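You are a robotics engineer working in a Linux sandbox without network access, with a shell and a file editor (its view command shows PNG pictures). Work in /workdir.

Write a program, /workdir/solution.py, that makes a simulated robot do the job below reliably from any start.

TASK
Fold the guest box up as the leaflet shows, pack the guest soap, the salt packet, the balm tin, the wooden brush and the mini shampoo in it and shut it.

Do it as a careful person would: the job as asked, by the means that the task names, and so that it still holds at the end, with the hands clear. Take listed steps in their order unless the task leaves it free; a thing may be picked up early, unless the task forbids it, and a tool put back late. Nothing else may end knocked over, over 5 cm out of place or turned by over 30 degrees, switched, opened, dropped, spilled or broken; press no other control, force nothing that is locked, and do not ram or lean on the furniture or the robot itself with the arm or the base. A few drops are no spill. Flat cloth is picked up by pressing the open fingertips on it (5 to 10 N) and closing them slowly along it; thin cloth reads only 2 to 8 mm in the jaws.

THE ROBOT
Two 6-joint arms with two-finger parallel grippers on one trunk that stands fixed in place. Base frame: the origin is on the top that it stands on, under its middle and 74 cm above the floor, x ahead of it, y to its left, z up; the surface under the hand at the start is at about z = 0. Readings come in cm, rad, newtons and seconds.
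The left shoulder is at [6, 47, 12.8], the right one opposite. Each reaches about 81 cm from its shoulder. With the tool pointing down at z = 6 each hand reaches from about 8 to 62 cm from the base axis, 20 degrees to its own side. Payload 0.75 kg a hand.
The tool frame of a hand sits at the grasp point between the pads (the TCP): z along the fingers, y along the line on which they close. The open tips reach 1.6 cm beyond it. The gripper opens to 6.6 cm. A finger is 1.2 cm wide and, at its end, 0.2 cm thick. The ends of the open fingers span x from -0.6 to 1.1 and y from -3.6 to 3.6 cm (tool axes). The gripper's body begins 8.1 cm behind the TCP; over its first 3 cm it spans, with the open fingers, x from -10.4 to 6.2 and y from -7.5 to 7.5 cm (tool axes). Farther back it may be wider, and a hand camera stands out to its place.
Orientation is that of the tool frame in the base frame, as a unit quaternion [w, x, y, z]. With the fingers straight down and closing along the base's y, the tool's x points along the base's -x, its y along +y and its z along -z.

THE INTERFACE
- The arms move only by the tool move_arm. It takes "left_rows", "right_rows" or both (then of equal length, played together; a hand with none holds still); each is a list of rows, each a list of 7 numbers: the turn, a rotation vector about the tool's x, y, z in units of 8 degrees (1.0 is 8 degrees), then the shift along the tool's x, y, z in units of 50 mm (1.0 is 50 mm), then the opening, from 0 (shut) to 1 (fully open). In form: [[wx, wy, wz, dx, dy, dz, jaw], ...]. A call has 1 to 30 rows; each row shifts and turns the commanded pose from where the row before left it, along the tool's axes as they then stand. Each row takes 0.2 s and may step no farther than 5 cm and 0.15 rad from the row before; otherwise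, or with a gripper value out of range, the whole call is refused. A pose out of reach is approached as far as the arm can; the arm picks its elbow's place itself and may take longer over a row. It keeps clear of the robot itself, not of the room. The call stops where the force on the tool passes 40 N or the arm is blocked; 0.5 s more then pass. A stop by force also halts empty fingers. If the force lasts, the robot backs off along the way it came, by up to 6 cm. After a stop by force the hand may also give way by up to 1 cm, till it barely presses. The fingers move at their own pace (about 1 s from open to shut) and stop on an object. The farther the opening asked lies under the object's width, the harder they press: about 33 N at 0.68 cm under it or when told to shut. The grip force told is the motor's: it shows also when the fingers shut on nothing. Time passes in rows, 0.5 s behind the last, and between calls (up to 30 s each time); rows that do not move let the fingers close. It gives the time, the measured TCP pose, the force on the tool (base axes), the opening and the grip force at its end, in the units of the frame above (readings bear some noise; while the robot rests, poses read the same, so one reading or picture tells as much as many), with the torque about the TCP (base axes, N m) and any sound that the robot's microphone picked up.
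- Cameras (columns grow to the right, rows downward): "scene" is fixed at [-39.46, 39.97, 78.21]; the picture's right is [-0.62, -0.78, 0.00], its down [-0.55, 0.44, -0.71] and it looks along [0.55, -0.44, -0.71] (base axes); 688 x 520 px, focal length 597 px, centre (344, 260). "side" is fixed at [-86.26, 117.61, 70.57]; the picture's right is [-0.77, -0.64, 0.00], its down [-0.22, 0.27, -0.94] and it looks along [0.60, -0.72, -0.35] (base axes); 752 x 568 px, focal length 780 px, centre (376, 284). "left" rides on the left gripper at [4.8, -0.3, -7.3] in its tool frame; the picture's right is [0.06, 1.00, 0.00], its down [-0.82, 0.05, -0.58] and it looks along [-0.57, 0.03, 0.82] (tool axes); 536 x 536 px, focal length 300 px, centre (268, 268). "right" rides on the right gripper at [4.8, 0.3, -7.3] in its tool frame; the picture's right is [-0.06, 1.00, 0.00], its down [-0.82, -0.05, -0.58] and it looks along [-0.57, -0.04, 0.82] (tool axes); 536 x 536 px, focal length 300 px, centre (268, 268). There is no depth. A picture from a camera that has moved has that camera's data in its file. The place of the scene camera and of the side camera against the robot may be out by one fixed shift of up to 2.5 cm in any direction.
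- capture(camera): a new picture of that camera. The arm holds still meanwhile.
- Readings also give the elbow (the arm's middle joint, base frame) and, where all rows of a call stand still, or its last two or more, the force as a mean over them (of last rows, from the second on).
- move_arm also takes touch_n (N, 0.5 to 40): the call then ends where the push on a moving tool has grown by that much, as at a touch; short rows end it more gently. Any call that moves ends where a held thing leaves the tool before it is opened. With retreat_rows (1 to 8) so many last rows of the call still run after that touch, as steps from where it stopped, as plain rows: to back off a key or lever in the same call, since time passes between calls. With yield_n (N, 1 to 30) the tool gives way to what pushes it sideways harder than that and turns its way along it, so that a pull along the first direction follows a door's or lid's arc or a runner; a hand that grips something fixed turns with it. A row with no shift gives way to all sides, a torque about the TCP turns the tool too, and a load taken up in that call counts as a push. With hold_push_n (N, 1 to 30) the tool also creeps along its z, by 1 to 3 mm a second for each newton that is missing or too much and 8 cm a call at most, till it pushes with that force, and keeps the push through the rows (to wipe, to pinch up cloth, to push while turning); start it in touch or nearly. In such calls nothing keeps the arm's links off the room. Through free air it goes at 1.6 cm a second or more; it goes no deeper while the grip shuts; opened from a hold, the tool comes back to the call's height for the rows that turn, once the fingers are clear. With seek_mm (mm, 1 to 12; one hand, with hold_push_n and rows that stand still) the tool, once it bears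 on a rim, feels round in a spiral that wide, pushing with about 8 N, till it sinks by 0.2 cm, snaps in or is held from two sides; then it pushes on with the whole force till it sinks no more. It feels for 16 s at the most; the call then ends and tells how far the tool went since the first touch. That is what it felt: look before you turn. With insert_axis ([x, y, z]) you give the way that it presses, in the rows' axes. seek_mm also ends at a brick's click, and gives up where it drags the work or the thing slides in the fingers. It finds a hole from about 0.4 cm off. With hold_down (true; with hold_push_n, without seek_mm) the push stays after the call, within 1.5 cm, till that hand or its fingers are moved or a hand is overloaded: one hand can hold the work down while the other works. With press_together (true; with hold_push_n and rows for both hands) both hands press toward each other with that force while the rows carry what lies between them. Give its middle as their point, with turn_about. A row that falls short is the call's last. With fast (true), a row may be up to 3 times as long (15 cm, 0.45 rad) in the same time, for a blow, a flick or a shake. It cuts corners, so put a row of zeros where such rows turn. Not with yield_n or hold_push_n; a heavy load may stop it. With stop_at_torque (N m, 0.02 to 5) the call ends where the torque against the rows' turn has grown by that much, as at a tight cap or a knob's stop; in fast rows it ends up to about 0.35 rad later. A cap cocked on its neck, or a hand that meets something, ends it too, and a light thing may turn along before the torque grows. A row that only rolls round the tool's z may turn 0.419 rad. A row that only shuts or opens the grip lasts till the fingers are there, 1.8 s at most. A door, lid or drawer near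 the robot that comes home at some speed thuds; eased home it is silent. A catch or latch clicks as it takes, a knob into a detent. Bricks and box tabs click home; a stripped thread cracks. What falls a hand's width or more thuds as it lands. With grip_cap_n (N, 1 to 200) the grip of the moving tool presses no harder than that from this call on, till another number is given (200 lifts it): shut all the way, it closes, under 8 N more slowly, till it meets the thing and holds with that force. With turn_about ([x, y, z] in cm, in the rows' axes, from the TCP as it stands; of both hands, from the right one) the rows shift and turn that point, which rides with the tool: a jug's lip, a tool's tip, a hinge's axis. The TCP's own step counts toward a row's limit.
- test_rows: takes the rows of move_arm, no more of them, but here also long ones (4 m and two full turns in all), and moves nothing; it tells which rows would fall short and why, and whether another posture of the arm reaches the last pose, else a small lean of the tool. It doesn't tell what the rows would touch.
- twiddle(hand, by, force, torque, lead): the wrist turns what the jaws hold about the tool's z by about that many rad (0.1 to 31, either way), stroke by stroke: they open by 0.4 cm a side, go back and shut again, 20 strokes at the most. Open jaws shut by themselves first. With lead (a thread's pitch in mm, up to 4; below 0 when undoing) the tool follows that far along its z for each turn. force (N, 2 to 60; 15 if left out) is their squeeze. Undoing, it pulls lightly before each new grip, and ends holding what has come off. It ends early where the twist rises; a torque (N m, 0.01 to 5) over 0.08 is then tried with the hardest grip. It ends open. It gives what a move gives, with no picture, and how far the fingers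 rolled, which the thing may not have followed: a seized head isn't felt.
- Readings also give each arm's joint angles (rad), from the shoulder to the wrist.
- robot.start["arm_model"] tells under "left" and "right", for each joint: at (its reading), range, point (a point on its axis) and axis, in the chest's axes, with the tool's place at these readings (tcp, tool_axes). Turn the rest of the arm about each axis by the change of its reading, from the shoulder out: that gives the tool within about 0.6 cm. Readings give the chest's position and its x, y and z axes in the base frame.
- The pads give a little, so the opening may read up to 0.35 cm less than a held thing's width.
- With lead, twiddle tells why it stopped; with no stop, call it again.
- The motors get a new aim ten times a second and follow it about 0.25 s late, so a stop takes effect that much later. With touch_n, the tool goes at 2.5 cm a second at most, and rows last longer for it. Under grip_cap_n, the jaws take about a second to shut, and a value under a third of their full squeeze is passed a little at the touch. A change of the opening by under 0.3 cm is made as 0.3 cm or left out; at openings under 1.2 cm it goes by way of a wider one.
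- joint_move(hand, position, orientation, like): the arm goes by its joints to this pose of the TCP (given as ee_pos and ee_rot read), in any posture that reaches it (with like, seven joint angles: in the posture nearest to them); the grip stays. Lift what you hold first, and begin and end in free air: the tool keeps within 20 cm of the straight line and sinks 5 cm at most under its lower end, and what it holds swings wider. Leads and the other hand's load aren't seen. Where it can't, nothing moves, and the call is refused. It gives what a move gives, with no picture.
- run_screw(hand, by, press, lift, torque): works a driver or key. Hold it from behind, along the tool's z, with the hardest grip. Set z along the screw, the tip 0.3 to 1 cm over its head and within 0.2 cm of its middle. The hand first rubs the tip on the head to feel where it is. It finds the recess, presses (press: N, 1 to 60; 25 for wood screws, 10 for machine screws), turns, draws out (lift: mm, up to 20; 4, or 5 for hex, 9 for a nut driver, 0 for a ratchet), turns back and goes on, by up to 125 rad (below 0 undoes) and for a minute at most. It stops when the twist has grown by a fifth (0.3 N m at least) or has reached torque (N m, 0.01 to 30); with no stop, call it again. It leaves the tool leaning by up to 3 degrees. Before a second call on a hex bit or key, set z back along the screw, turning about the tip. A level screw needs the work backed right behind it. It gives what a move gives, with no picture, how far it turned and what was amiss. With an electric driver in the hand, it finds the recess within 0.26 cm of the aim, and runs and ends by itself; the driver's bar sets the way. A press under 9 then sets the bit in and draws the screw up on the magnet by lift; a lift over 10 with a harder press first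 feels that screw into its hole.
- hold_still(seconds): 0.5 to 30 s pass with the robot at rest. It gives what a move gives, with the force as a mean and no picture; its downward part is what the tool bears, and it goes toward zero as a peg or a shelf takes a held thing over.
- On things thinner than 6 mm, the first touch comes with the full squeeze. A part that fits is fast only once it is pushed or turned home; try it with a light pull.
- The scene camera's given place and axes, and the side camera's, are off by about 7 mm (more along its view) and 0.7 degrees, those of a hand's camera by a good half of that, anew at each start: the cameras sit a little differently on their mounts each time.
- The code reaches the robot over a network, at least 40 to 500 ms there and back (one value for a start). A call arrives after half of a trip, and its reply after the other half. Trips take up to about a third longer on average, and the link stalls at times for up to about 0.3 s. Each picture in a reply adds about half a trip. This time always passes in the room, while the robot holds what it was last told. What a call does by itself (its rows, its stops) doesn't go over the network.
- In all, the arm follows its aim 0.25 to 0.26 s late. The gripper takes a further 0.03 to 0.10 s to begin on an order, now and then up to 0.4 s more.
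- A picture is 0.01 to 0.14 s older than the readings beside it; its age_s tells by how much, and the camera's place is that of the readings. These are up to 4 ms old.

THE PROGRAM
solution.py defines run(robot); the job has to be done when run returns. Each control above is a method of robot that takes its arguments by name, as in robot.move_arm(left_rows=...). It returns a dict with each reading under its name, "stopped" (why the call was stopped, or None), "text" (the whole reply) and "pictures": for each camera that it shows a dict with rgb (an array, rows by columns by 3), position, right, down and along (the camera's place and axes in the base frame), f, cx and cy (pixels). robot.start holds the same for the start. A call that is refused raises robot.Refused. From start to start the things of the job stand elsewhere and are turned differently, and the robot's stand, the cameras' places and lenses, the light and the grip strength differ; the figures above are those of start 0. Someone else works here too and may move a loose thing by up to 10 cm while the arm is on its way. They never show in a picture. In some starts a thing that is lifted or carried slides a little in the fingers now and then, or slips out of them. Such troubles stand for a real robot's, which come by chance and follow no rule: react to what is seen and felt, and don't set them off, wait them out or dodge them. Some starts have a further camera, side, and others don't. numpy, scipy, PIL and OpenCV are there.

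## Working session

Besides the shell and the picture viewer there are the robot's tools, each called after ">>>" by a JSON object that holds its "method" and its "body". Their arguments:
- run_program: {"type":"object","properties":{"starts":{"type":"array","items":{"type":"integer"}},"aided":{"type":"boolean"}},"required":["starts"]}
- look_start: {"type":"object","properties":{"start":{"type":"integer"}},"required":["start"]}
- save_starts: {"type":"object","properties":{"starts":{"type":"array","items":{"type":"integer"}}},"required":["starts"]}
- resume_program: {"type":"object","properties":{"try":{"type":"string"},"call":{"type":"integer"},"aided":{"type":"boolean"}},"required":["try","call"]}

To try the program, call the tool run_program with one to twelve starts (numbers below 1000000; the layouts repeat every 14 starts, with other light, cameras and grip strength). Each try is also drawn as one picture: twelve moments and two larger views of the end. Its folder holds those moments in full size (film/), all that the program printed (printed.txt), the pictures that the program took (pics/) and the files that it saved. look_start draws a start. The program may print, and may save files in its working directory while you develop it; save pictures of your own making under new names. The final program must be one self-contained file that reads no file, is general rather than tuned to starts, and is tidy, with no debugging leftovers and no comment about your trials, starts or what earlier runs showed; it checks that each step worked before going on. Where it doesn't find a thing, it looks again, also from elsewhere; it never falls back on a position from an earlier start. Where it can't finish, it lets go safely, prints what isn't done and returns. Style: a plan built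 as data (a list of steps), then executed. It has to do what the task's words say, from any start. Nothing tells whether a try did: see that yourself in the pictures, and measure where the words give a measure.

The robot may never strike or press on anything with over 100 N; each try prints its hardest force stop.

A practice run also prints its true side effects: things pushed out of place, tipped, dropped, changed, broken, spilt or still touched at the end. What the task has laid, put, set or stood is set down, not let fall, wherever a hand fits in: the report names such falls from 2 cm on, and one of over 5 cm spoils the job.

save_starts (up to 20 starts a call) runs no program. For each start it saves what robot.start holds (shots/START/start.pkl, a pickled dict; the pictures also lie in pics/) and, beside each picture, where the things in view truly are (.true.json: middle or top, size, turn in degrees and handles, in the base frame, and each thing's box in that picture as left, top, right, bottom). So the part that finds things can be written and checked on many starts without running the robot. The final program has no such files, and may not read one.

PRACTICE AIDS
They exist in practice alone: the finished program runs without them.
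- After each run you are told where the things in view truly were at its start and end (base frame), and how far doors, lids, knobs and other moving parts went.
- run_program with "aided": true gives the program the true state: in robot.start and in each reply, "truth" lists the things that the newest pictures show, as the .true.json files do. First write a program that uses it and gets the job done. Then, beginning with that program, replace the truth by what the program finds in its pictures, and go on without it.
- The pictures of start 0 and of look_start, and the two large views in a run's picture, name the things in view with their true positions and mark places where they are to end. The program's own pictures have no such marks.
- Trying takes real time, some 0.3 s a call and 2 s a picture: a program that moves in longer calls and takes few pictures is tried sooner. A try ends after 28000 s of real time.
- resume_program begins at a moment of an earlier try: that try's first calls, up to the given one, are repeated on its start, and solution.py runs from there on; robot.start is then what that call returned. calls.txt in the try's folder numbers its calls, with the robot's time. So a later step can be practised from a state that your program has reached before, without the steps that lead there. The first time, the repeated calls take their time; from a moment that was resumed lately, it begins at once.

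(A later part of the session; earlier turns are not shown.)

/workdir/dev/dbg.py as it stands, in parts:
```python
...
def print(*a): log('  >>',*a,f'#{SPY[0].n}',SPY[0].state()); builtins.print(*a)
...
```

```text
truly, at the start (base frame, cm): guest box middle [5.6, -17.5, 0.2], turned -6.0 degrees; guest soap middle [30.7, -55.2, 1.1], turned -41.0 degrees; guest box inside top [5.6, -17.3, 0.3], turned -6.0 degrees; salt packet middle [25.9, 19.2, 1.1], turned -172.0 degrees; balm tin middle [31.1, -42.0, 1.0], turned -118.0 degrees; wooden brush middle [12.1, 26.1, 1.1], turned 28.0 degrees; mini shampoo middle [32.6, 28.1, 1.1], turned 141.0 degrees; pocket tissue pack middle [54.0, 37.0, 5.3], turned -98.0 degrees; guest box leaflet middle [39.3, -14.6, 13.3], turned -81.0 degrees; bath salts jar middle [55.0, -54.0, 5.5], turned -90.0 degrees; guest box right front ear middle [16.6, -30.5, 0.2], turned to -0.0 degrees (shut 90.0, open 0.0); bubble bath bottle middle [56.0, -64.0, 11.5], turned -104.0 degrees; colour catcher box middle [56.0, 83.0, 7.5], turned -100.0 degrees; guest box right side middle [17.8, -18.8, 0.2], turned to 0.0 degrees (shut 90.0, open 0.0); guest box inner wall middle [3.7, -35.1, 0.2], turned to -0.0 degrees (shut 90.0, open 0.0); guest box wall top middle [4.0, -32.2, 0.2], turned to -0.0 degrees (shut 90.0, open 0.0)
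truly, at the end (base frame, cm): guest box middle [14.8, -18.6, 0.2], turned 87.0 degrees; guest soap middle [17.7, -22.3, 1.4], turned 87.0 degrees; guest box inside top [14.7, -18.6, 0.3], turned 87.0 degrees; salt packet middle [18.8, -14.8, 1.4], turned 88.0 degrees; balm tin middle [11.3, -24.0, 1.3], turned -28.0 degrees; wooden brush middle [8.9, -17.5, 1.4], turned 89.0 degrees; mini shampoo middle [13.5, -15.2, 1.4], turned 88.0 degrees; guest box left lid wing middle [14.0, -27.6, 3.1], turned to 93.3 degrees (shut 90.0, open 0.0); guest box left side middle [14.4, -28.2, 2.8], turned to 89.6 degrees (shut 90.0, open 0.0); guest box lid middle [14.1, -18.5, 5.1], turned to 94.3 degrees (shut 90.0, open 0.0); guest box wall top middle [23.7, -19.0, 5.4], turned to 93.0 degrees (shut 90.0, open 0.0); guest box left front ear middle [23.3, -25.7, 2.8], turned to 89.6 degrees (shut 90.0, open 0.0); guest box left back ear middle [5.7, -24.9, 2.8], turned to 89.5 degrees (shut 90.0, open 0.0); guest box inner wall middle [23.3, -19.0, 2.8], turned to 86.3 degrees (shut 90.0, open 0.0); guest box front wall middle [24.0, -19.0, 2.8], turned to 89.5 degrees (shut 90.0, open 0.0); guest box lid flap middle [22.8, -19.0, 2.6], turned to 85.5 degrees (shut 90.0, open 0.0)
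truly, parts that move: guest box right front ear turns from 90 (shut) to 0 (open) degrees: -0 at the start, -41.5 to 150.7 on the way, 89.6 at the end; guest box right side turns from 90 (shut) to 0 (open) degrees: 0 at the start, 0 to 152.1 on the way, 89.7 at the end; guest box inner wall turns from 90 (shut) to 0 (open) degrees: -0 at the start, -0.1 to 109.6 on the way, 86.3 at the end; guest box wall top turns from 90 (shut) to 0 (open) degrees: -0 at the start, -0 to 97.9 on the way, 93 at the end; guest box lid flap turns from 90 (shut) to 0 (open) degrees: 0 at the start, 0 to 134.9 on the way, 85.5 at the end; guest box front wall turns from 90 (shut) to 0 (open) degrees: -0 at the start, -0 to 90.5 on the way, 89.5 at the end; guest box back wall turns from 90 (shut) to 0 (open) degrees: -0 at the start, -2 to 90.5 on the way, 87.8 at the end; guest box left side turns from 90 (shut) to 0 (open) degrees: 0 at the start, 0 to 148.8 on the way, 89.6 at the end

start 109: the program ran to its end; ended at 1432 s after 476 calls; force stops 0; side effects: none; picture: runs/133_start109/film.png
truly, at the start (base frame, cm): guest box middle [5.6, -18.9, 0.2], turned -25.0 degrees; guest soap middle [42.2, -35.2, 1.1], turned -104.0 degrees; guest box inside top [5.7, -18.7, 0.3], turned -25.0 degrees; salt packet middle [14.6, 26.1, 1.1], turned -5.0 degrees; balm tin middle [27.4, -44.6, 1.0], turned 50.0 degrees; wooden brush middle [1.8, 30.5, 1.1], turned -98.0 degrees; mini shampoo middle [39.2, 26.7, 1.1], turned 140.0 degrees; guest box leaflet middle [47.9, -3.1, 13.3], turned -92.0 degrees; guest box right lid wing middle [25.9, -2.5, 0.2], turned to 0.0 degrees (shut 90.0, open 0.0); guest box lid flap middle [20.2, 11.8, 0.2], turned to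 0.0 degrees (shut 90.0, open 0.0); guest box lid middle [15.5, 2.0, 0.2], turned to 0.0 degrees (shut 90.0, open 0.0); guest box right back ear middle [21.8, -13.5, 0.2], turned to 0.0 degrees (shut 90.0, open 0.0); guest box right side middle [16.8, -24.1, 0.2], turned to 0.0 degrees (shut 90.0, open 0.0); guest box right front ear middle [11.7, -34.8, 0.2], turned to -0.0 degrees (shut 90.0, open 0.0); guest box back wall middle [10.7, -8.2, 0.2], turned to -0.0 degrees (shut 90.0, open 0.0); bath salts jar middle [55.0, -54.0, 5.5], turned -90.0 degrees
truly, at the end (base frame, cm): guest box middle [13.8, -18.1, 0.2], turned 90.0 degrees; guest soap middle [16.9, -22.0, 1.4], turned 90.0 degrees; guest box inside top [13.6, -18.1, 0.3], turned 90.0 degrees; salt packet middle [17.5, -14.1, 1.4], turned -91.0 degrees; balm tin middle [10.6, -23.6, 1.3], turned 140.0 degrees; wooden brush middle [7.7, -17.3, 1.4], turned 92.0 degrees; mini shampoo middle [12.5, -14.6, 1.4], turned 90.0 degrees; guest box wall top middle [22.6, -18.2, 5.5], turned to 90.5 degrees (shut 90.0, open 0.0); guest box left lid wing middle [13.3, -27.2, 3.0], turned to 93.3 degrees (shut 90.0, open 0.0); guest box left side middle [13.7, -27.8, 2.8], turned to 89.7 degrees (shut 90.0, open 0.0); guest box lid middle [13.1, -18.1, 5.1], turned to 94.4 degrees (shut 90.0, open 0.0); guest box left front ear middle [22.6, -24.9, 2.8], turned to 89.6 degrees (shut 90.0, open 0.0); guest box inner wall middle [22.3, -18.2, 2.8], turned to 88.8 degrees (shut 90.0, open 0.0); guest box front wall middle [23.0, -18.2, 2.8], turned to 89.5 degrees (shut 90.0, open 0.0); guest box lid flap middle [21.8, -18.2, 2.6], turned to 85.4 degrees (shut 90.0, open 0.0); guest box left back ear middle [4.9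, -24.8, 2.8], turned to 89.5 degrees (shut 90.0, open 0.0)
truly, parts that move: guest box right lid wing turns from 90 (shut) to 0 (open) degrees: 0 at the start, 0 to 160.7 on the way, 94.2 at the end; guest box lid flap turns from 90 (shut) to 0 (open) degrees: 0 at the start, -0.1 to 134.1 on the way, 85.4 at the end; guest box lid turns from 90 (shut) to 0 (open) degrees: 0 at the start, -2.5 to 94.4 on the way, 94.4 at the end; guest box right back ear turns from 90 (shut) to 0 (open) degrees: 0 at the start, -35.1 to 154 on the way, 89.5 at the end; guest box right side turns from 90 (shut) to 0 (open) degrees: 0 at the start, 0 to 150 on the way, 90.9 at the end; guest box right front ear turns from 90 (shut) to 0 (open) degrees: -0 at the start, -34.7 to 151.9 on the way, 89.6 at the end; guest box back wall turns from 90 (shut) to 0 (open) degrees: -0 at the start, -1 to 90.5 on the way, 87.8 at the end; guest box left lid wing turns from 90 (shut) to 0 (open) degrees: 0 at the start, 0 to 160.3 on the way, 93.3 at the end

start 110: the program ran to its end; ended at 1379 s after 481 calls; force stops 0; side effects: none; picture: runs/133_start110/film.png
truly, at the start (base frame, cm): guest box middle [4.4, -18.3, 0.2], turned 7.0 degrees; guest soap middle [16.9, -59.0, 1.1], turned 53.0 degrees; guest box inside top [4.3, -18.1, 0.3], turned 7.0 degrees; salt packet middle [52.0, 22.9, 1.1], turned -16.0 degrees; balm tin middle [31.6, -42.5, 1.0], turned -71.0 degrees; wooden brush middle [8.0, 21.6, 1.1], turned -8.0 degrees; mini shampoo middle [20.2, 26.7, 1.1], turned -1.0 degrees; guest box leaflet middle [43.2, -8.6, 13.3], turned -90.0 degrees; guest box right back ear middle [15.1, -5.1, 0.2], turned to 0.0 degrees (shut 90.0, open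 0.0); guest box right lid wing middle [12.7, 6.4, 0.2], turned to 0.0 degrees (shut 90.0, open 0.0); guest box right side middle [16.6, -16.8, 0.2], turned to 0.0 degrees (shut 90.0, open 0.0); guest box right front ear middle [18.0, -28.5, 0.2], turned to -0.0 degrees (shut 90.0, open 0.0); bath salts jar middle [50.0, -54.0, 5.5], turned -90.0 degrees; guest box back wall middle [2.9, -6.6, 0.2], turned to -0.0 degrees (shut 90.0, open 0.0); guest box lid middle [1.5, 4.6, 0.2], turned to 0.0 degrees (shut 90.0, open 0.0); bubble bath bottle middle [51.0, -64.0, 11.5], turned -104.0 degrees
truly, at the end (base frame, cm): guest box middle [15.2, -18.3, 0.2], turned 89.0 degrees; guest soap middle [18.3, -22.1, 1.4], turned 89.0 degrees; guest box inside top [15.1, -18.3, 0.3], turned 89.0 degrees; salt packet middle [18.8, -14.9, 1.4], turned -91.0 degrees; balm tin middle [11.9, -24.2, 1.3], turned 157.0 degrees; wooden brush middle [8.8, -16.9, 1.4], turned 93.0 degrees; mini shampoo middle [13.5, -16.5, 1.4], turned -89.0 degrees; guest box left lid wing middle [14.6, -27.4, 3.0], turned to 92.3 degrees (shut 90.0, open 0.0); guest box left side middle [15.1, -27.9, 2.8], turned to 89.6 degrees (shut 90.0, open 0.0); guest box wall top middle [24.1, -18.4, 5.5], turned to 89.8 degrees (shut 90.0, open 0.0); guest box lid middle [14.5, -18.3, 5.1], turned to 94.3 degrees (shut 90.0, open 0.0); guest box left front ear middle [24.0, -25.2, 2.8], turned to 89.6 degrees (shut 90.0, open 0.0); guest box left back ear middle [6.3, -24.9, 2.8], turned to 89.5 degrees (shut 90.0, open 0.0); guest box inner wall middle [23.7, -18.4, 2.8], turned to 89.4 degrees (shut 90.0, open 0.0); guest box front wall middle [24.4, -18.4, 2.8], turned to 89.5 degrees (shut 90.0, open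 0.0); guest box lid flap middle [23.2, -18.4, 2.6], turned to 85.4 degrees (shut 90.0, open 0.0)
truly, parts that move: guest box right back ear turns from 90 (shut) to 0 (open) degrees: 0 at the start, -32.9 to 154.2 on the way, 89.5 at the end; guest box right lid wing turns from 90 (shut) to 0 (open) degrees: 0 at the start, 0 to 162.9 on the way, 96.8 at the end; guest box right side turns from 90 (shut) to 0 (open) degrees: 0 at the start, 0 to 149.6 on the way, 89.6 at the end; guest box right front ear turns from 90 (shut) to 0 (open) degrees: -0 at the start, -32.5 to 150.6 on the way, 89.6 at the end; guest box back wall turns from 90 (shut) to 0 (open) degrees: -0 at the start, -1.9 to 90.5 on the way, 87.8 at the end; guest box lid turns from 90 (shut) to 0 (open) degrees: 0 at the start, -2 to 94.3 on the way, 94.3 at the end; guest box inner wall turns from 90 (shut) to 0 (open) degrees: -0 at the start, -0 to 110.6 on the way, 89.4 at the end; guest box wall top turns from 90 (shut) to 0 (open) degrees: -0 at the start, -0 to 98.2 on the way, 89.8 at the end
```

```bash
cd /workdir && ls runs/133_start102; cat runs/133_start102/printed.txt; tail -n 22 runs/133_start102/calls.txt | tr '\n' ';'; ls -l --time-style=full-iso runs/133_start102/pics | grep png | tail -8; ls -l --time-style=full-iso runs/133_start10[1-4]/calls.txt; free -m; ls runs/133_start104/pics | grep png | tail -75 | tr '\n' ' '
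```

```text
calls.txt
film
film.png
pics
printed.txt
solution.py
291 876.7 s move_arm;292 878.5 s move_arm;293 880.7 s move_arm;294 883.6 s move_arm;295 883.8 s capture;296 893.7 s move_arm;297 893.9 s capture;298 898.4 s move_arm;299 898.6 s test_rows;300 902.6 s move_arm;301 903.7 s move_arm;302 903.8 s capture;303 908.8 s move_arm;304 910.5 s move_arm;305 917.3 s move_arm;306 919.4 s move_arm;307 920.6 s move_arm;308 922.5 s move_arm;309 924.7 s move_arm;310 929.6 s move_arm;311 933.5 s move_arm;312 933.7 s capture;-rw-r--r-- 1 agent agent 357676 1970-01-01 00:00:00.000000000 +0000 316_left.png
-rw-r--r-- 1 agent agent 444936 1970-01-01 00:00:00.000000000 +0000 318_right.png
-rw-r--r-- 1 agent agent 416162 1970-01-01 00:00:00.000000000 +0000 320_right.png
-rw-r--r-- 1 agent agent 404814 1970-01-01 00:00:00.000000000 +0000 325_right.png
-rw-r--r-- 1 agent agent 419670 1970-01-01 00:00:00.000000000 +0000 334_right.png
-rw-r--r-- 1 agent agent 370739 1970-01-01 00:00:00.000000000 +0000 336_left.png
-rw-r--r-- 1 agent agent 345389 1970-01-01 00:00:00.000000000 +0000 341_left.png
-rw-r--r-- 1 agent agent 418892 1970-01-01 00:00:00.000000000 +0000 352_right.png
-rw-r--r-- 1 agent agent 10502 1970-01-01 00:00:00.000000000 +0000 runs/133_start101/calls.txt
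-rw-r--r-- 1 agent agent  6372 1970-01-01 00:00:00.000000000 +0000 runs/133_start102/calls.txt
-rw-r--r-- 1 agent agent  9100 1970-01-01 00:00:00.000000000 +0000 runs/133_start103/calls.txt
-rw-r--r-- 1 agent agent 11239 1970-01-01 00:00:00.000000000 +0000 runs/133_start104/calls.txt
               total        used        free      shared  buff/cache   available
Mem:            3984         380        3574          13         268        3604
Swap:              0           0           0
188_right.png 189_scene.png 197_right.png 198_scene.png 206_right.png 207_scene.png 215_right.png 216_scene.png 240_right.png 241_scene.png 264_right.png 265_scene.png 273_right.png 274_scene.png 281_right.png 282_scene.png 289_right.png 290_scene.png 297_right.png 298_scene.png 303_right.png 304_scene.png 311_right.png 312_scene.png 319_right.png 320_scene.png 327_right.png 328_scene.png 335_right.png 336_scene.png 341_right.png 342_scene.png 344_left.png 346_right.png 348_right.png 353_right.png 362_right.png 364_left.png 369_left.png 373_left.png 375_left.png 379_left.png 384_left.png 386_left.png 390_left.png 394_left.png 398_left.png 402_left.png 406_left.png 411_left.png 415_left.png 419_left.png 423_left.png 434_scene.png 436_right.png 437_scene.png 439_left.png 441_left.png 446_left.png 455_right.png 457_right.png 462_right.png 470_right.png 472_left.png 477_left.png 487_right.png 489_left.png 494_left.png 503_right.png 508_right.png 509_scene.png 537_right.png 538_scene.png 576_right.png 577_scene.png 
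```

View /workdir/runs/133_start102/film.png

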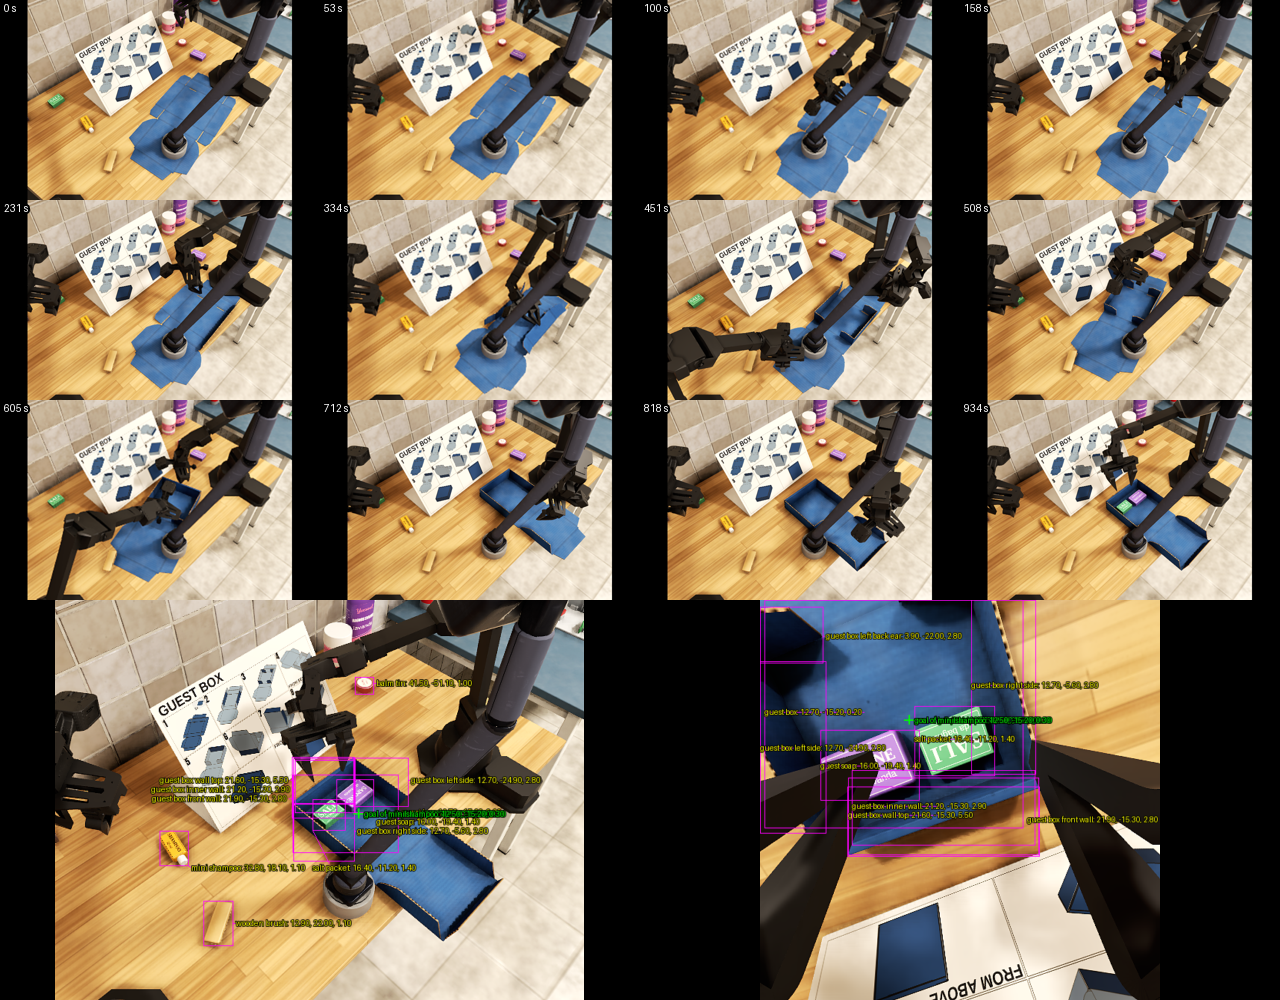

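```bash
cd /workdir && cat src/d_vision2.py
```

```text
# ---------------------------------------------------------------- the things to pack

CELL = 0.1
TABLE_GRID = np.dstack(np.mgrid[-17:66:CELL, -72:68:CELL])


class TopView:
    """A view redrawn as a map of the plane in which the things' tops lie."""

    def __init__(self, view, height=2.1):
        pixels = view.pixels(np.dstack([TABLE_GRID, np.full(TABLE_GRID.shape[:2], height)]))
        colour = cv2.remap(view.smooth, (pixels - 0.5).astype(np.float32), None, cv2.INTER_LINEAR)
        red, self.light, blue = cv2.split(np.log(colour + 12))
        self.red, self.blue = red - self.light, blue - self.light
        robot = cv2.erode((np.maximum(red, blue) < 4.3).astype(np.uint8), np.ones((9, 9)))
        self.shown = 1 - cv2.dilate(robot, np.ones((15, 15)))


# Each of these gives two maps: the first is high just inside a thing's outline, the second low just outside it.

def patch(mask):
    return [cv2.morphologyEx(mask, cv2.MORPH_CLOSE, np.ones((11, 11)))] * 2


def purple(top):
    return patch(ramp(top.blue, 0.1, 0.3) * ramp(top.red, 0, 0.2))


def green(top):
    return patch(ramp(top.red, -0.05, -0.2) * ramp(top.blue, 0, -0.15))


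def yellow(top):
    return patch(ramp(top.red + top.blue, -0.45, -0.7) * ramp(top.red, -0.05, 0.05))


def white_in_pink(top):
    bluish = ramp(top.blue, -0.35, -0.2) * ramp(top.blue, 0.35, 0.2)
    white = bluish * ramp(abs(top.red), 0.3, 0.2) * ramp(top.light, 4.6, 4.9)
    return white, 1 - cv2.dilate(bluish * ramp(top.red, 0.14, 0.26), np.ones((5, 5)))


def pale_wood(top):
    """The brush has the table's colour, but is lighter than the shade around it."""
    wood = (top.blue < -0.15) & (top.red > 0) & (top.red + top.blue > -0.6)
    return wood * top.light / 0.35, top.light / 0.35


class Thing:
    """A thing to pack: its top's size, how that shows, and how far inside and outside the outline to look."""

    def __init__(self, name, length, width, look, inside=-0.3, outside=1.4):
        self.name, self.width, self.look = name, width, look
        self.round, self.wide = length == width, width > 4
        if self.round:
            normals = np.array([(cos(angle), sin(angle)) for angle in range(0, 360, 15)])
            points = normals * width / 2
        else:
            normals = np.repeat([(1, 0), (0, 1), (-1, 0), (0, -1)], 6, axis=0)
            along = normals[:, ::-1] * np.tile(np.linspace(-0.75, 0.75, 6), 4)[:, None]
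            points = (normals + along) * (length / 2, width / 2)
        self.inside, self.outside = points + inside * normals, points + outside * normals

    def match(self, maps, cells, yaw):
        """For each cell of the maps, how well (up to 1) all four sides of the outline show around it."""
        inside, outside = (cells[:, None] + np.round(points @ turn(Z, -yaw)[:2, :2] / CELL).astype(int)
                           @ (TABLE_GRID.shape[1], 1) for points in (self.inside, self.outside))
        weights = [shown.take(inside) for _, _, shown in maps]
        contrast = sum(np.clip(high.take(inside) - low.take(outside), -1, 1) * weight
                       for (high, low, _), weight in zip(maps, weights))
        sides = (contrast / (0.1 + sum(weights))).reshape(-1, 4, 6).mean(2)
        return (sides.mean(1) + sides.min(1)) / 2

    def find(self, tops, around=(0, 0), reach=99, apart_from=()):
        """The place (x, y, yaw) within reach of a point that looks most like the thing, and how much it does."""
        maps = [(*self.look(top), top.shown) for top in tops]

        def scan(middle, span, stride, yaws):
            grid = TABLE_GRID[::stride, ::stride]
            near = np.all((abs(grid - middle) < span) & (grid > TABLE[0, :2]) & (grid < TABLE[2, :2]), axis=2)
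            for spot in apart_from:
                near &= np.linalg.norm(grid - spot, axis=2) > 5
            cells = stride * np.argwhere(near) @ (TABLE_GRID.shape[1], 1)
            return (np.vstack([np.c_[grid[near], np.full(len(cells), yaw)] for yaw in yaws]),
                    np.concatenate([self.match(maps, cells, yaw) for yaw in yaws]))

        def refine(guess):
            close, fits = scan(guess[:2], 1, 1, guess[2] + np.arange(-15, 16))
            return close[fits >= fits.max() - 0.04].mean(0), fits.max()

        places, scores = scan(around, reach, 2 if reach < 20 else 3, range(0, 180, 6))
        peaks = []
        for _ in range(5):
            peaks.append(places[scores.argmax()])
            scores[np.linalg.norm(places[:, :2] - peaks[-1][:2], axis=1) < 2] = -1
        return max(map(refine, peaks), key=lambda found: found[1])


SOAP = Thing("guest soap", 7.5, 5.0, purple)
SALT = Thing("salt packet", 6.0, 4.2, green)
TIN = Thing("balm tin", 5.0, 5.0, white_in_pink, -1.0, -0.2)
BRUSH = Thing("wooden brush", 8.2, 3.0, pale_wood, -0.3, 0.2)
SHAMPOO = Thing("mini shampoo", 6.8, 3.4, yellow)
```

View /workdir/tmp/m.png

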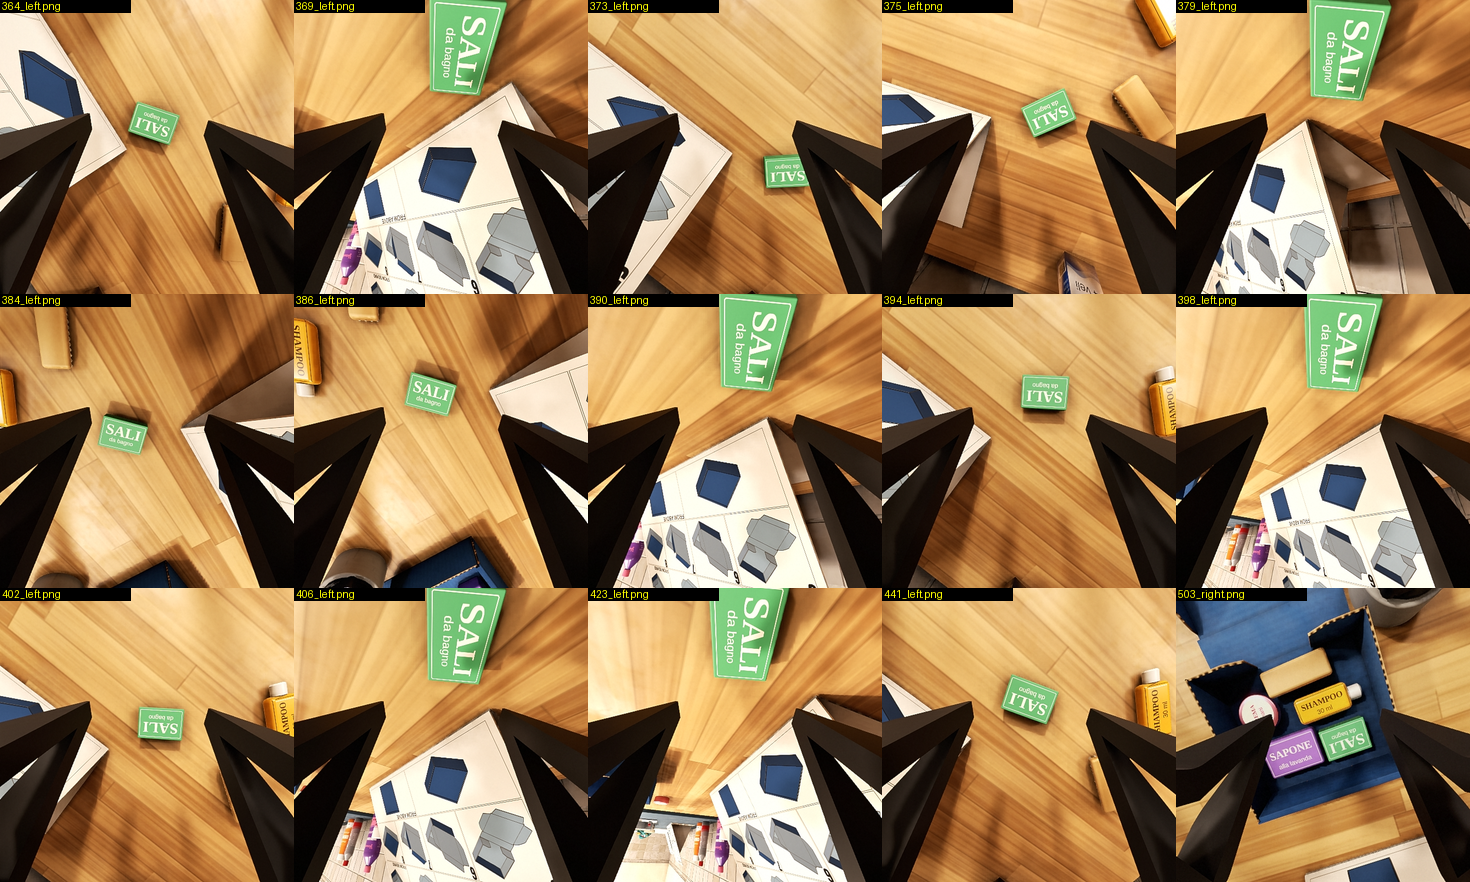

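```bash
cd /workdir && python - <<'E'
import glob,json
for r in sorted(glob.glob('runs/129_*'))[1:7]+sorted(glob.glob('runs/133_*')):
    L=[(f[-13:-10],json.load(open(f))['position']) for f in sorted(glob.glob(r+'/pics/*_left.json'))]
    L=[(n,p) for n,p in L if int(n)>200]
    J=[l.split()[0] for l in open(r+'/calls.txt') if 'joint' in l]
    print(r[5:],L[0],[p[2] for n,p in L[1:] if p[2]>19][:4],'joint',' '.join(J))
E
python dev/replay.py 133_start104 2>&1 | grep -E "off|prise" | sed -n '6,16p;30,45p'; cat runs/133_start104/calls.txt | awk '{printf "%s%s ",$1,substr($4,1,1)}' | cut -c1-1600
```

```text
129_start88 ('327', [15.91, 23.53, 36.96]) [23.04, 22.95, 22.68] joint 1 3 173 211 231
129_start89 ('367', [16.26, 24.32, 37.51]) [23.63, 23.37, 22.64] joint 1 3 181 210 213 216 217 253 273
129_start90 ('314', [15.89, 24.41, 36.79]) [22.55, 23.32, 23.08] joint 1 3 159 215
129_start91 ('347', [16.23, 23.94, 37.35]) [22.39, 22.72, 37.09, 37.01] joint 1 3 180 236
129_start92 ('314', [15.92, 24.25, 37.04]) [23.02, 23.12, 23.04] joint 1 3 160 216
129_start93 ('366', [16.22, 24.13, 37.12]) [22.88, 23.22, 23.12, 23.08] joint 1 3 197 257
133_start100 ('313', [16.13, 24.39, 37.1]) [23.13, 23.15, 23.2, 23.05] joint 1 3 200 221
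133_start101 ('378', [16.26, 23.8, 36.18]) [22.3, 22.14, 37.33, 36.83] joint 1 3 115 117 118 231 232
133_start102 ('316', [15.88, 23.58, 37.07]) [23.05] joint 1 3
133_start103 ('323', [16.37, 24.26, 37.64]) [23.62, 23.31, 22.59] joint 1 3 92 133
133_start104 ('344', [16.01, 26.4, 37.8]) [24.59, 24.68, 23.99, 24.65] joint 1 3 80 134 392 393
133_start105 ('329', [16.52, 24.06, 37.47]) [38.0, 22.47, 24.0, 23.71] joint 1 3
133_start106 ('327', [15.98, 24.3, 37.13]) [23.08, 23.13, 23.13] joint 1 3 77 137
133_start107 ('329', [16.05, 24.26, 37.26]) [37.34, 22.9, 23.35, 23.28] joint 1 3
133_start108 ('338', [15.9, 22.69, 37.33]) [23.4, 23.03, 22.49] joint 1 3
133_start109 ('340', [15.5, 24.12, 37.04]) [23.26, 23.11, 23.1, 23.25] joint 1 3 212 233 334 337
133_start110 ('332', [16.15, 23.75, 37.32]) [37.58, 23.0, 23.19, 22.86] joint 1 3
133_start99 ('309', [15.65, 24.89, 37.22]) [23.56, 37.1, 22.65, 22.94] joint 1 3 193 194
1j 2m 3j 4m 5c 6m 7c 8m 9c 10m 11c 12m 13c 14m 15m 16c 17m 18m 19c 20m 21m 22m 23m 24m 25m 26m 27m 28m 29m 30c 31m 32c 33m 34m 35c 36m 37c 38m 39m 40c 41m 42c 43m 44c 45m 46m 47c 48m 49m 50c 51m 52c 53m 54c 55c 56m 57m 58m 59h 60m 61m 62c 63c 64m 65m 66m 67m 68c 69c 70m 71m 72m 73m 74m 75m 76m 77m 78m 79m 80j 81m 82c 83c 84m 85m 86m 87m 88m 89m 90m 91m 92m 93m 94m 95c 96c 97m 98m 99m 100m 101m 102m 103m 104m 105m 106m 107m 108c 109c 110m 111m 112m 113h 114m 115m 116c 117c 118m 119m 120m 121h 122m 123m 124c 125c 126m 127m 128m 129h 130m 131m 132c 133c 134j 135m 136m 137m 138m 139m 140m 141m 142m 143m 144h 145m 146m 147c 148c 149m 150m 151m 152m 153h 154m 155m 156c 157c 158m 159m 160m 161h 162m 163m 164c 165c 166m 167m 168m 169h 170m 171m 172c 173c 174m 175m 176m 177m 178m 179m 180m 181c 182c 183m 184m 185m 186m 187m 188m 189m 190m 191m 192m 193m 194m 195m 196m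 197m 198h 199m 200m 201m 202h 203m 204m 205c 206c 207m 208m 209m 210m 211m 212m 213m 214m 215m 216m 217m 218m 219m 220m 221m 222m 223m 224m 225h 226m 227m 228c 229c 230m 231m 232m 233m 234m 235m 236m 237c 238c 239m 240m 241m 242h 243m 244m 245c 246c 247m 248m 249m 250h 251m 252m 253c 254c 255m 256m 257m 258h 259m 260m 261c 262c 263m 264m 265m 266m 267c 268c 269m 270m 271m 272h 273m 274m 275c 276c 277m 278m 279m 280h 281m 282m 283c 284c 285m 286m 287m 288h 289m 290m 291c 292c 293m 294m 295m 296h 297m 298m 299c 300c 301m 302m 303m 304m 305c 306c 307m 308c 309m 310c 311m 312c 313m 314t 315m 316m 317c 318m 319m 320m 321m 322m 323m 324m 325c 326m 327c 328m 329t 330m 331m 332c 333m 334m 335m 336c 337m 338c 339t 340m 341m 342
```

```bash
cd /workdir && cat runs/1[12][0-9]_start*/log.txt | grep '!!' | sed -E 's/#[0-9]+//; s/[0-9]+(\.[0-9]+)?/N/g' | cut -c1-200 | sort | uniq -c | sort -rn | head -24; python - <<'E'
import glob,json
for r in ['133_start104','133_start108','133_start99','133_start105']:
    L=[(f[-13:-10],json.load(open(f))['position']) for f in sorted(glob.glob(f'runs/{r}/pics/*_left.json'))]
    print(r,L[1:5])
E
```

```text
     39    !!  ['heard: click, click']
     31    !!  ['stopped in row N (right hand): the force on the tool passed its limit at N N (the readings are from after the stop); the commanded pose is now the measured one']
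     14    !!  ['stopped in row N (right hand): the held thing left the tool; the commanded pose is now the measured one']
      3    !!  ['stopped in row N (left hand): the force on the tool passed its limit at N N (the readings are from after the stop); the commanded pose is now the measured one']
      2    !!  ['right hand out of reach, approached as far as the arm can: row N (row N: the arm would meet the other arm; short by N cm and N rad)']
      2    !!  ['left hand out of reach, approached as far as the arm can: row N (row N: the arm would meet the other arm; short by N cm and N rad)']
      2    !!  ["right hand out of reach, approached as far as the arm can: row N (row N: the arm would meet the robot's body; short by N cm and N rad)"]
      1    !!  ['heard: thud', 'stopped in row N (left hand): the held thing left the tool; the commanded pose is now the measured one']
133_start104 [('055', [13.92, 16.02, 25.11]), ('058', [18.05, 7.8, 23.93]), ('060', [13.04, -0.03, 24.96]), ('065', [15.07, -6.02, 23.85])]
133_start108 [('054', [14.06, 16.17, 25.14]), ('057', [18.03, 8.04, 23.98]), ('060', [13.04, 0.11, 25.13]), ('064', [14.99, -5.85, 23.97])]
133_start99 [('068', [13.78, 15.97, 25.16]), ('070', [17.94, 8.01, 23.94]), ('073', [12.89, -0.02, 24.99]), ('076', [16.89, -7.99, 22.75])]
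133_start105 [('053', [13.88, 16.24, 25.16]), ('056', [18.04, 8.05, 23.98]), ('059', [13.11, 0.23, 24.93]), ('063', [15.08, -5.93, 24.1])]
```

>>> {"method": "save_starts", "body": {"starts": [99,102,104,105,108]}}

```text
shots/99: start.pkl, pics/000_scene.true.json, pics/000_right.true.json, pics/000_left.true.json, pics/000_side.true.json
shots/102: start.pkl, pics/000_scene.true.json, pics/000_right.true.json, pics/000_left.true.json, pics/000_side.true.json
shots/104: start.pkl, pics/000_scene.true.json, pics/000_right.true.json, pics/000_left.true.json, pics/000_side.true.json
shots/105: start.pkl, pics/000_scene.true.json, pics/000_right.true.json, pics/000_left.true.json, pics/000_side.true.json
shots/108: start.pkl, pics/000_scene.true.json, pics/000_right.true.json, pics/000_left.true.json, pics/000_side.true.json
```

```bash
cd /workdir && (python dev/replay.py 133_start108 2>&1 | grep -E "off" > tmp/r108.txt &); python dev/replay.py 133_start104 2>&1 | grep -E "off" > tmp/r104.txt; sleep 3; for f in tmp/r104.txt tmp/r108.txt; do grep left $f | tail -4; grep right $f | tail -14 | head -10; echo; done
```

```text
   off /065_left.png [ 0.03 -0.11 -0.23] [ 0.42 -0.14  0.16]
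   off /069_left.png [-0.04  0.03 -0.21] [ 0.34 -0.27 -0.19]
   off /344_left.png [-0.02  1.25  1.04] [-6.28 -0.8  -0.7 ]
   off /364_left.png [ -5.1   -9.85 -12.08] [   0.01   -8.6  -160.49]
   off 273_right.png [-0.27  0.04  1.15] [ 1.26 -0.54  0.17]
   off 281_right.png [-0.18 -0.05  1.37] [ 1.49 -0.29 -0.14]
   off 289_right.png [-0.02  0.23  1.12] [ 1.45 -0.25 -0.24]
   off 297_right.png [-0.11  0.03  1.1 ] [ 1.58 -0.29 -0.3 ]
   off 303_right.png [-0.12  0.09  1.23] [ 1.02 -0.5  -0.08]
   off 311_right.png [0.12 0.06 0.72] [ 1.56 -0.39 -0.08]
   off 319_right.png [0.05 0.14 0.95] [ 1.61 -0.41  0.06]
   off 327_right.png [-0.06  0.25  0.83] [ 1.3  -0.56  0.03]
   off 335_right.png [0.13 0.13 0.96] [ 1.25 -0.63  0.29]
   off 341_right.png [-0.06  0.12  1.18] [ 1.24 -0.49  0.1 ]

   off /064_left.png [ 0.08  0.33 -0.23] [ 0.48 -0.26 -0.15]
   off /068_left.png [ 0.09 -0.07  0.09] [-0.02 -0.35 -0.06]
   off /338_left.png [ 0.1  -0.25 -0.1 ] [ 0.07 -0.15  0.08]
   off /358_left.png [ -9.65  -5.64 -14.19] [ -0.29  -0.1  159.85]
   off 266_right.png [-0.14  0.1   0.06] [-0.16  0.08 -0.02]
   off 275_right.png [0.02 0.25 0.26] [0.21 0.46 0.06]
   off 283_right.png [0.06 0.14 0.12] [ 0.04  0.26 -0.48]
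   off 291_right.png [0.02 0.06 0.02] [-0.21  0.38 -0.42]
   off 297_right.png [-0.1   0.17 -0.06] [-0.11  0.02  0.32]
   off 305_right.png [-0.04 -0.04  0.12] [-0.12  0.18 -0.23]
   off 313_right.png [-0.04 -0.09  0.14] [ 0.13  0.23 -0.1 ]
   off 321_right.png [ 9.64 -5.55  0.07] [ 0.24 -0.03 99.76]
   off 329_right.png [-0.02  0.03  0.01] [-0.41 -0.13 -0.11]
   off 335_right.png [-0.16  0.16 -0.25] [-0.45  0.03 -0.07]
```

```bash
cd /workdir && grep right tmp/r104.txt | sed -n 8,26p; python dev/replay.py 133_start104 2>&1 | grep -v off | sed -n 5,28p | cut -c1-130; sed -n '70,82p;132,146p;180,236p' runs/133_start104/calls.txt | awk '{printf "%s %s %s; ",$1,$2,substr($4,1,4)}'
```

```text
   off 051_right.png [ 0.08 -0.06  0.13] [-0.11  0.11  0.03]
   off 073_right.png [-0.03 -0.1   0.04] [ 0.02  0.07 -0.  ]
   off 083_right.png [ 0.03 -0.06  0.02] [-0.31 -0.13 -0.04]
   off 090_right.png [-0.16 -0.17  0.1 ] [ 0.2  -0.2  -0.41]
   off 106_right.png [0.08 0.02 0.  ] [-0.34 -0.03  0.26]
   off 121_right.png [ 0.09 -0.07  0.04] [-0.28 -0.16  0.24]
   off 135_right.png [ 0.08 -0.02  0.1 ] [ 0.06 -0.11  0.37]
   off 144_right.png [0.25 0.1  0.14] [ 0.32 -0.25 -0.21]
   off 153_right.png [ 0.07 -0.01  0.01] [ 0.18 -0.45 -0.11]
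   off 162_right.png [-0.    0.09 -0.03] [-0.18 -0.19  0.26]
   off 178_right.png [0.04 0.04 0.01] [ 0.01 -0.23  0.22]
   off 188_right.png [-0.08 -0.01  0.21] [ 0.29  0.16 -0.27]
   off 197_right.png [ 0.04  0.06 -0.11] [ 0.41  0.33 -0.01]
   off 206_right.png [ 0.    0.07 -0.15] [ 0.11  0.16 -0.15]
   off 215_right.png [-0.18  0.01 -0.21] [-0.01  0.1  -0.17]
   off 240_right.png [-0.18 -0.14 -0.13] [-0.07  0.04  0.31]
   off 264_right.png [-0.19  0.01  1.07] [ 1.18 -0.86 -0.19]
   off 273_right.png [-0.27  0.04  1.15] [ 1.26 -0.54  0.17]
   off 281_right.png [-0.18 -0.05  1.37] [ 1.49 -0.29 -0.14]
  File "<string>", line 136, in pack
  File "<string>", line 90, in g
  File "<string>", line 33, in locate
  File "<string>", line 26, in likely_spots
  File "<string>", line 14, in look_down
  File "<string>", line 61, in view_from
  File "/workdir/dev/replay.py", line 21, in picture
    f=files.pop(0); assert name in f,(name,f)
                           ^^^^^^^^^
AssertionError: ('right', 'runs/133_start104/pics/369_left.png')
0 clear_view 6.5 -20.3 -6.8  ['runs/133_start104/pics/009_right.png']
1 calibrate 7.5 -16.7 -5.6  ['runs/133_start104/pics/041_scene.png']
2 drag_blank 1.3 -22.1 -6.9  ['runs/133_start104/pics/044_right.png']
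3 calibrate 1.1 -22.0 -7.6  ['runs/133_start104/pics/073_right.png']
4 fold_rear_walls 1.4 -22.5 -8.4 LS=78 ['runs/133_start104/pics/090_right.png']
5 tow_by_side 4.2 -20.6 4.9 LS=78 ['runs/133_start104/pics/106_right.png']
    prise #0 est 3.5 -20.7 4.4 RS=3 LS=78
    prise #0 est 2.2 -20.7 3.2 RS=18 LS=78
    prise #0 est 1.6 -20.7 2.5 RS=43 LS=78
6 start_fold 1.6 -20.7 2.5 RS=43 LS=78 ['runs/133_start104/pics/144_right.png']
7 square_up 0.0 -20.5 0.6 RS=90 LS=78 ['runs/133_start104/pics/162_right.png']
8 square_up 1.0 -20.0 2.7 RS=90 LS=87 ['runs/133_start104/pics/178_right.png']
9 tow_back 1.0 -20.0 2.7 RS=90 LS=87 ['runs/133_start104/pics/178_right.png']
10 hold_flap 1.0 -20.0 2.7 RS=90 LS=87 ['runs/133_start104/pics/178_right.png']
70 214.1 move; 71 215.9 move; 72 217.2 move; 73 218.4 move; 74 219.6 move; 75 220.9 move; 76 222.6 move; 77 229.2 move; 78 231.5 move; 79 233.5 move; 80 234.5 join; 81 237.9 move; 82 238.2 capt; 132 387.1 capt; 133 387.5 capt; 134 390.0 join; 135 393.9 move; 136 395.7 move; 137 397.0 move; 138 398.2 move; 139 399.4 move; 140 401.0 move; 141 406.7 move; 142 410.1 move; 143 416.0 move; 144 422.8 hold; 145 427.2 move; 146 430.2 move; 180 560.3 move; 181 560.6 capt; 182 561.1 capt; 183 564.8 move; 184 569.9 move; 185 571.6 move; 186 572.8 move; 187 574.1 move; 188 575.2 move; 189 576.5 move; 190 577.9 move; 191 581.0 move; 192 582.8 move; 193 584.0 move; 194 585.1 move; 195 586.3 move; 196 593.2 move; 197 597.1 move; 198 600.9 hold; 199 604.5 move; 200 608.8 move; 201 611.8 move; 202 616.6 hold; 203 620.0 move; 204 623.5 move; 205 623.8 capt; 206 624.3 capt; 207 629.7 move; 208 633.2 move; 209 636.0 move; 210 640.5 move; 211 643.9 move; 212 646.9 move; 213 648.9 move; 214 652.5 move; 215 655.4 move; 216 656.8 move; 217 658.0 move; 218 659.2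 move; 219 660.4 move; 220 661.6 move; 221 662.8 move; 222 664.0 move; 223 665.2 move; 224 666.4 move; 225 673.7 hold; 226 675.1 move; 227 678.6 move; 228 678.9 capt; 229 679.3 capt; 230 683.9 move; 231 689.0 move; 232 692.7 move; 233 695.7 move; 234 702.6 move; 235 706.6 move; 236 710.3 move; 
```

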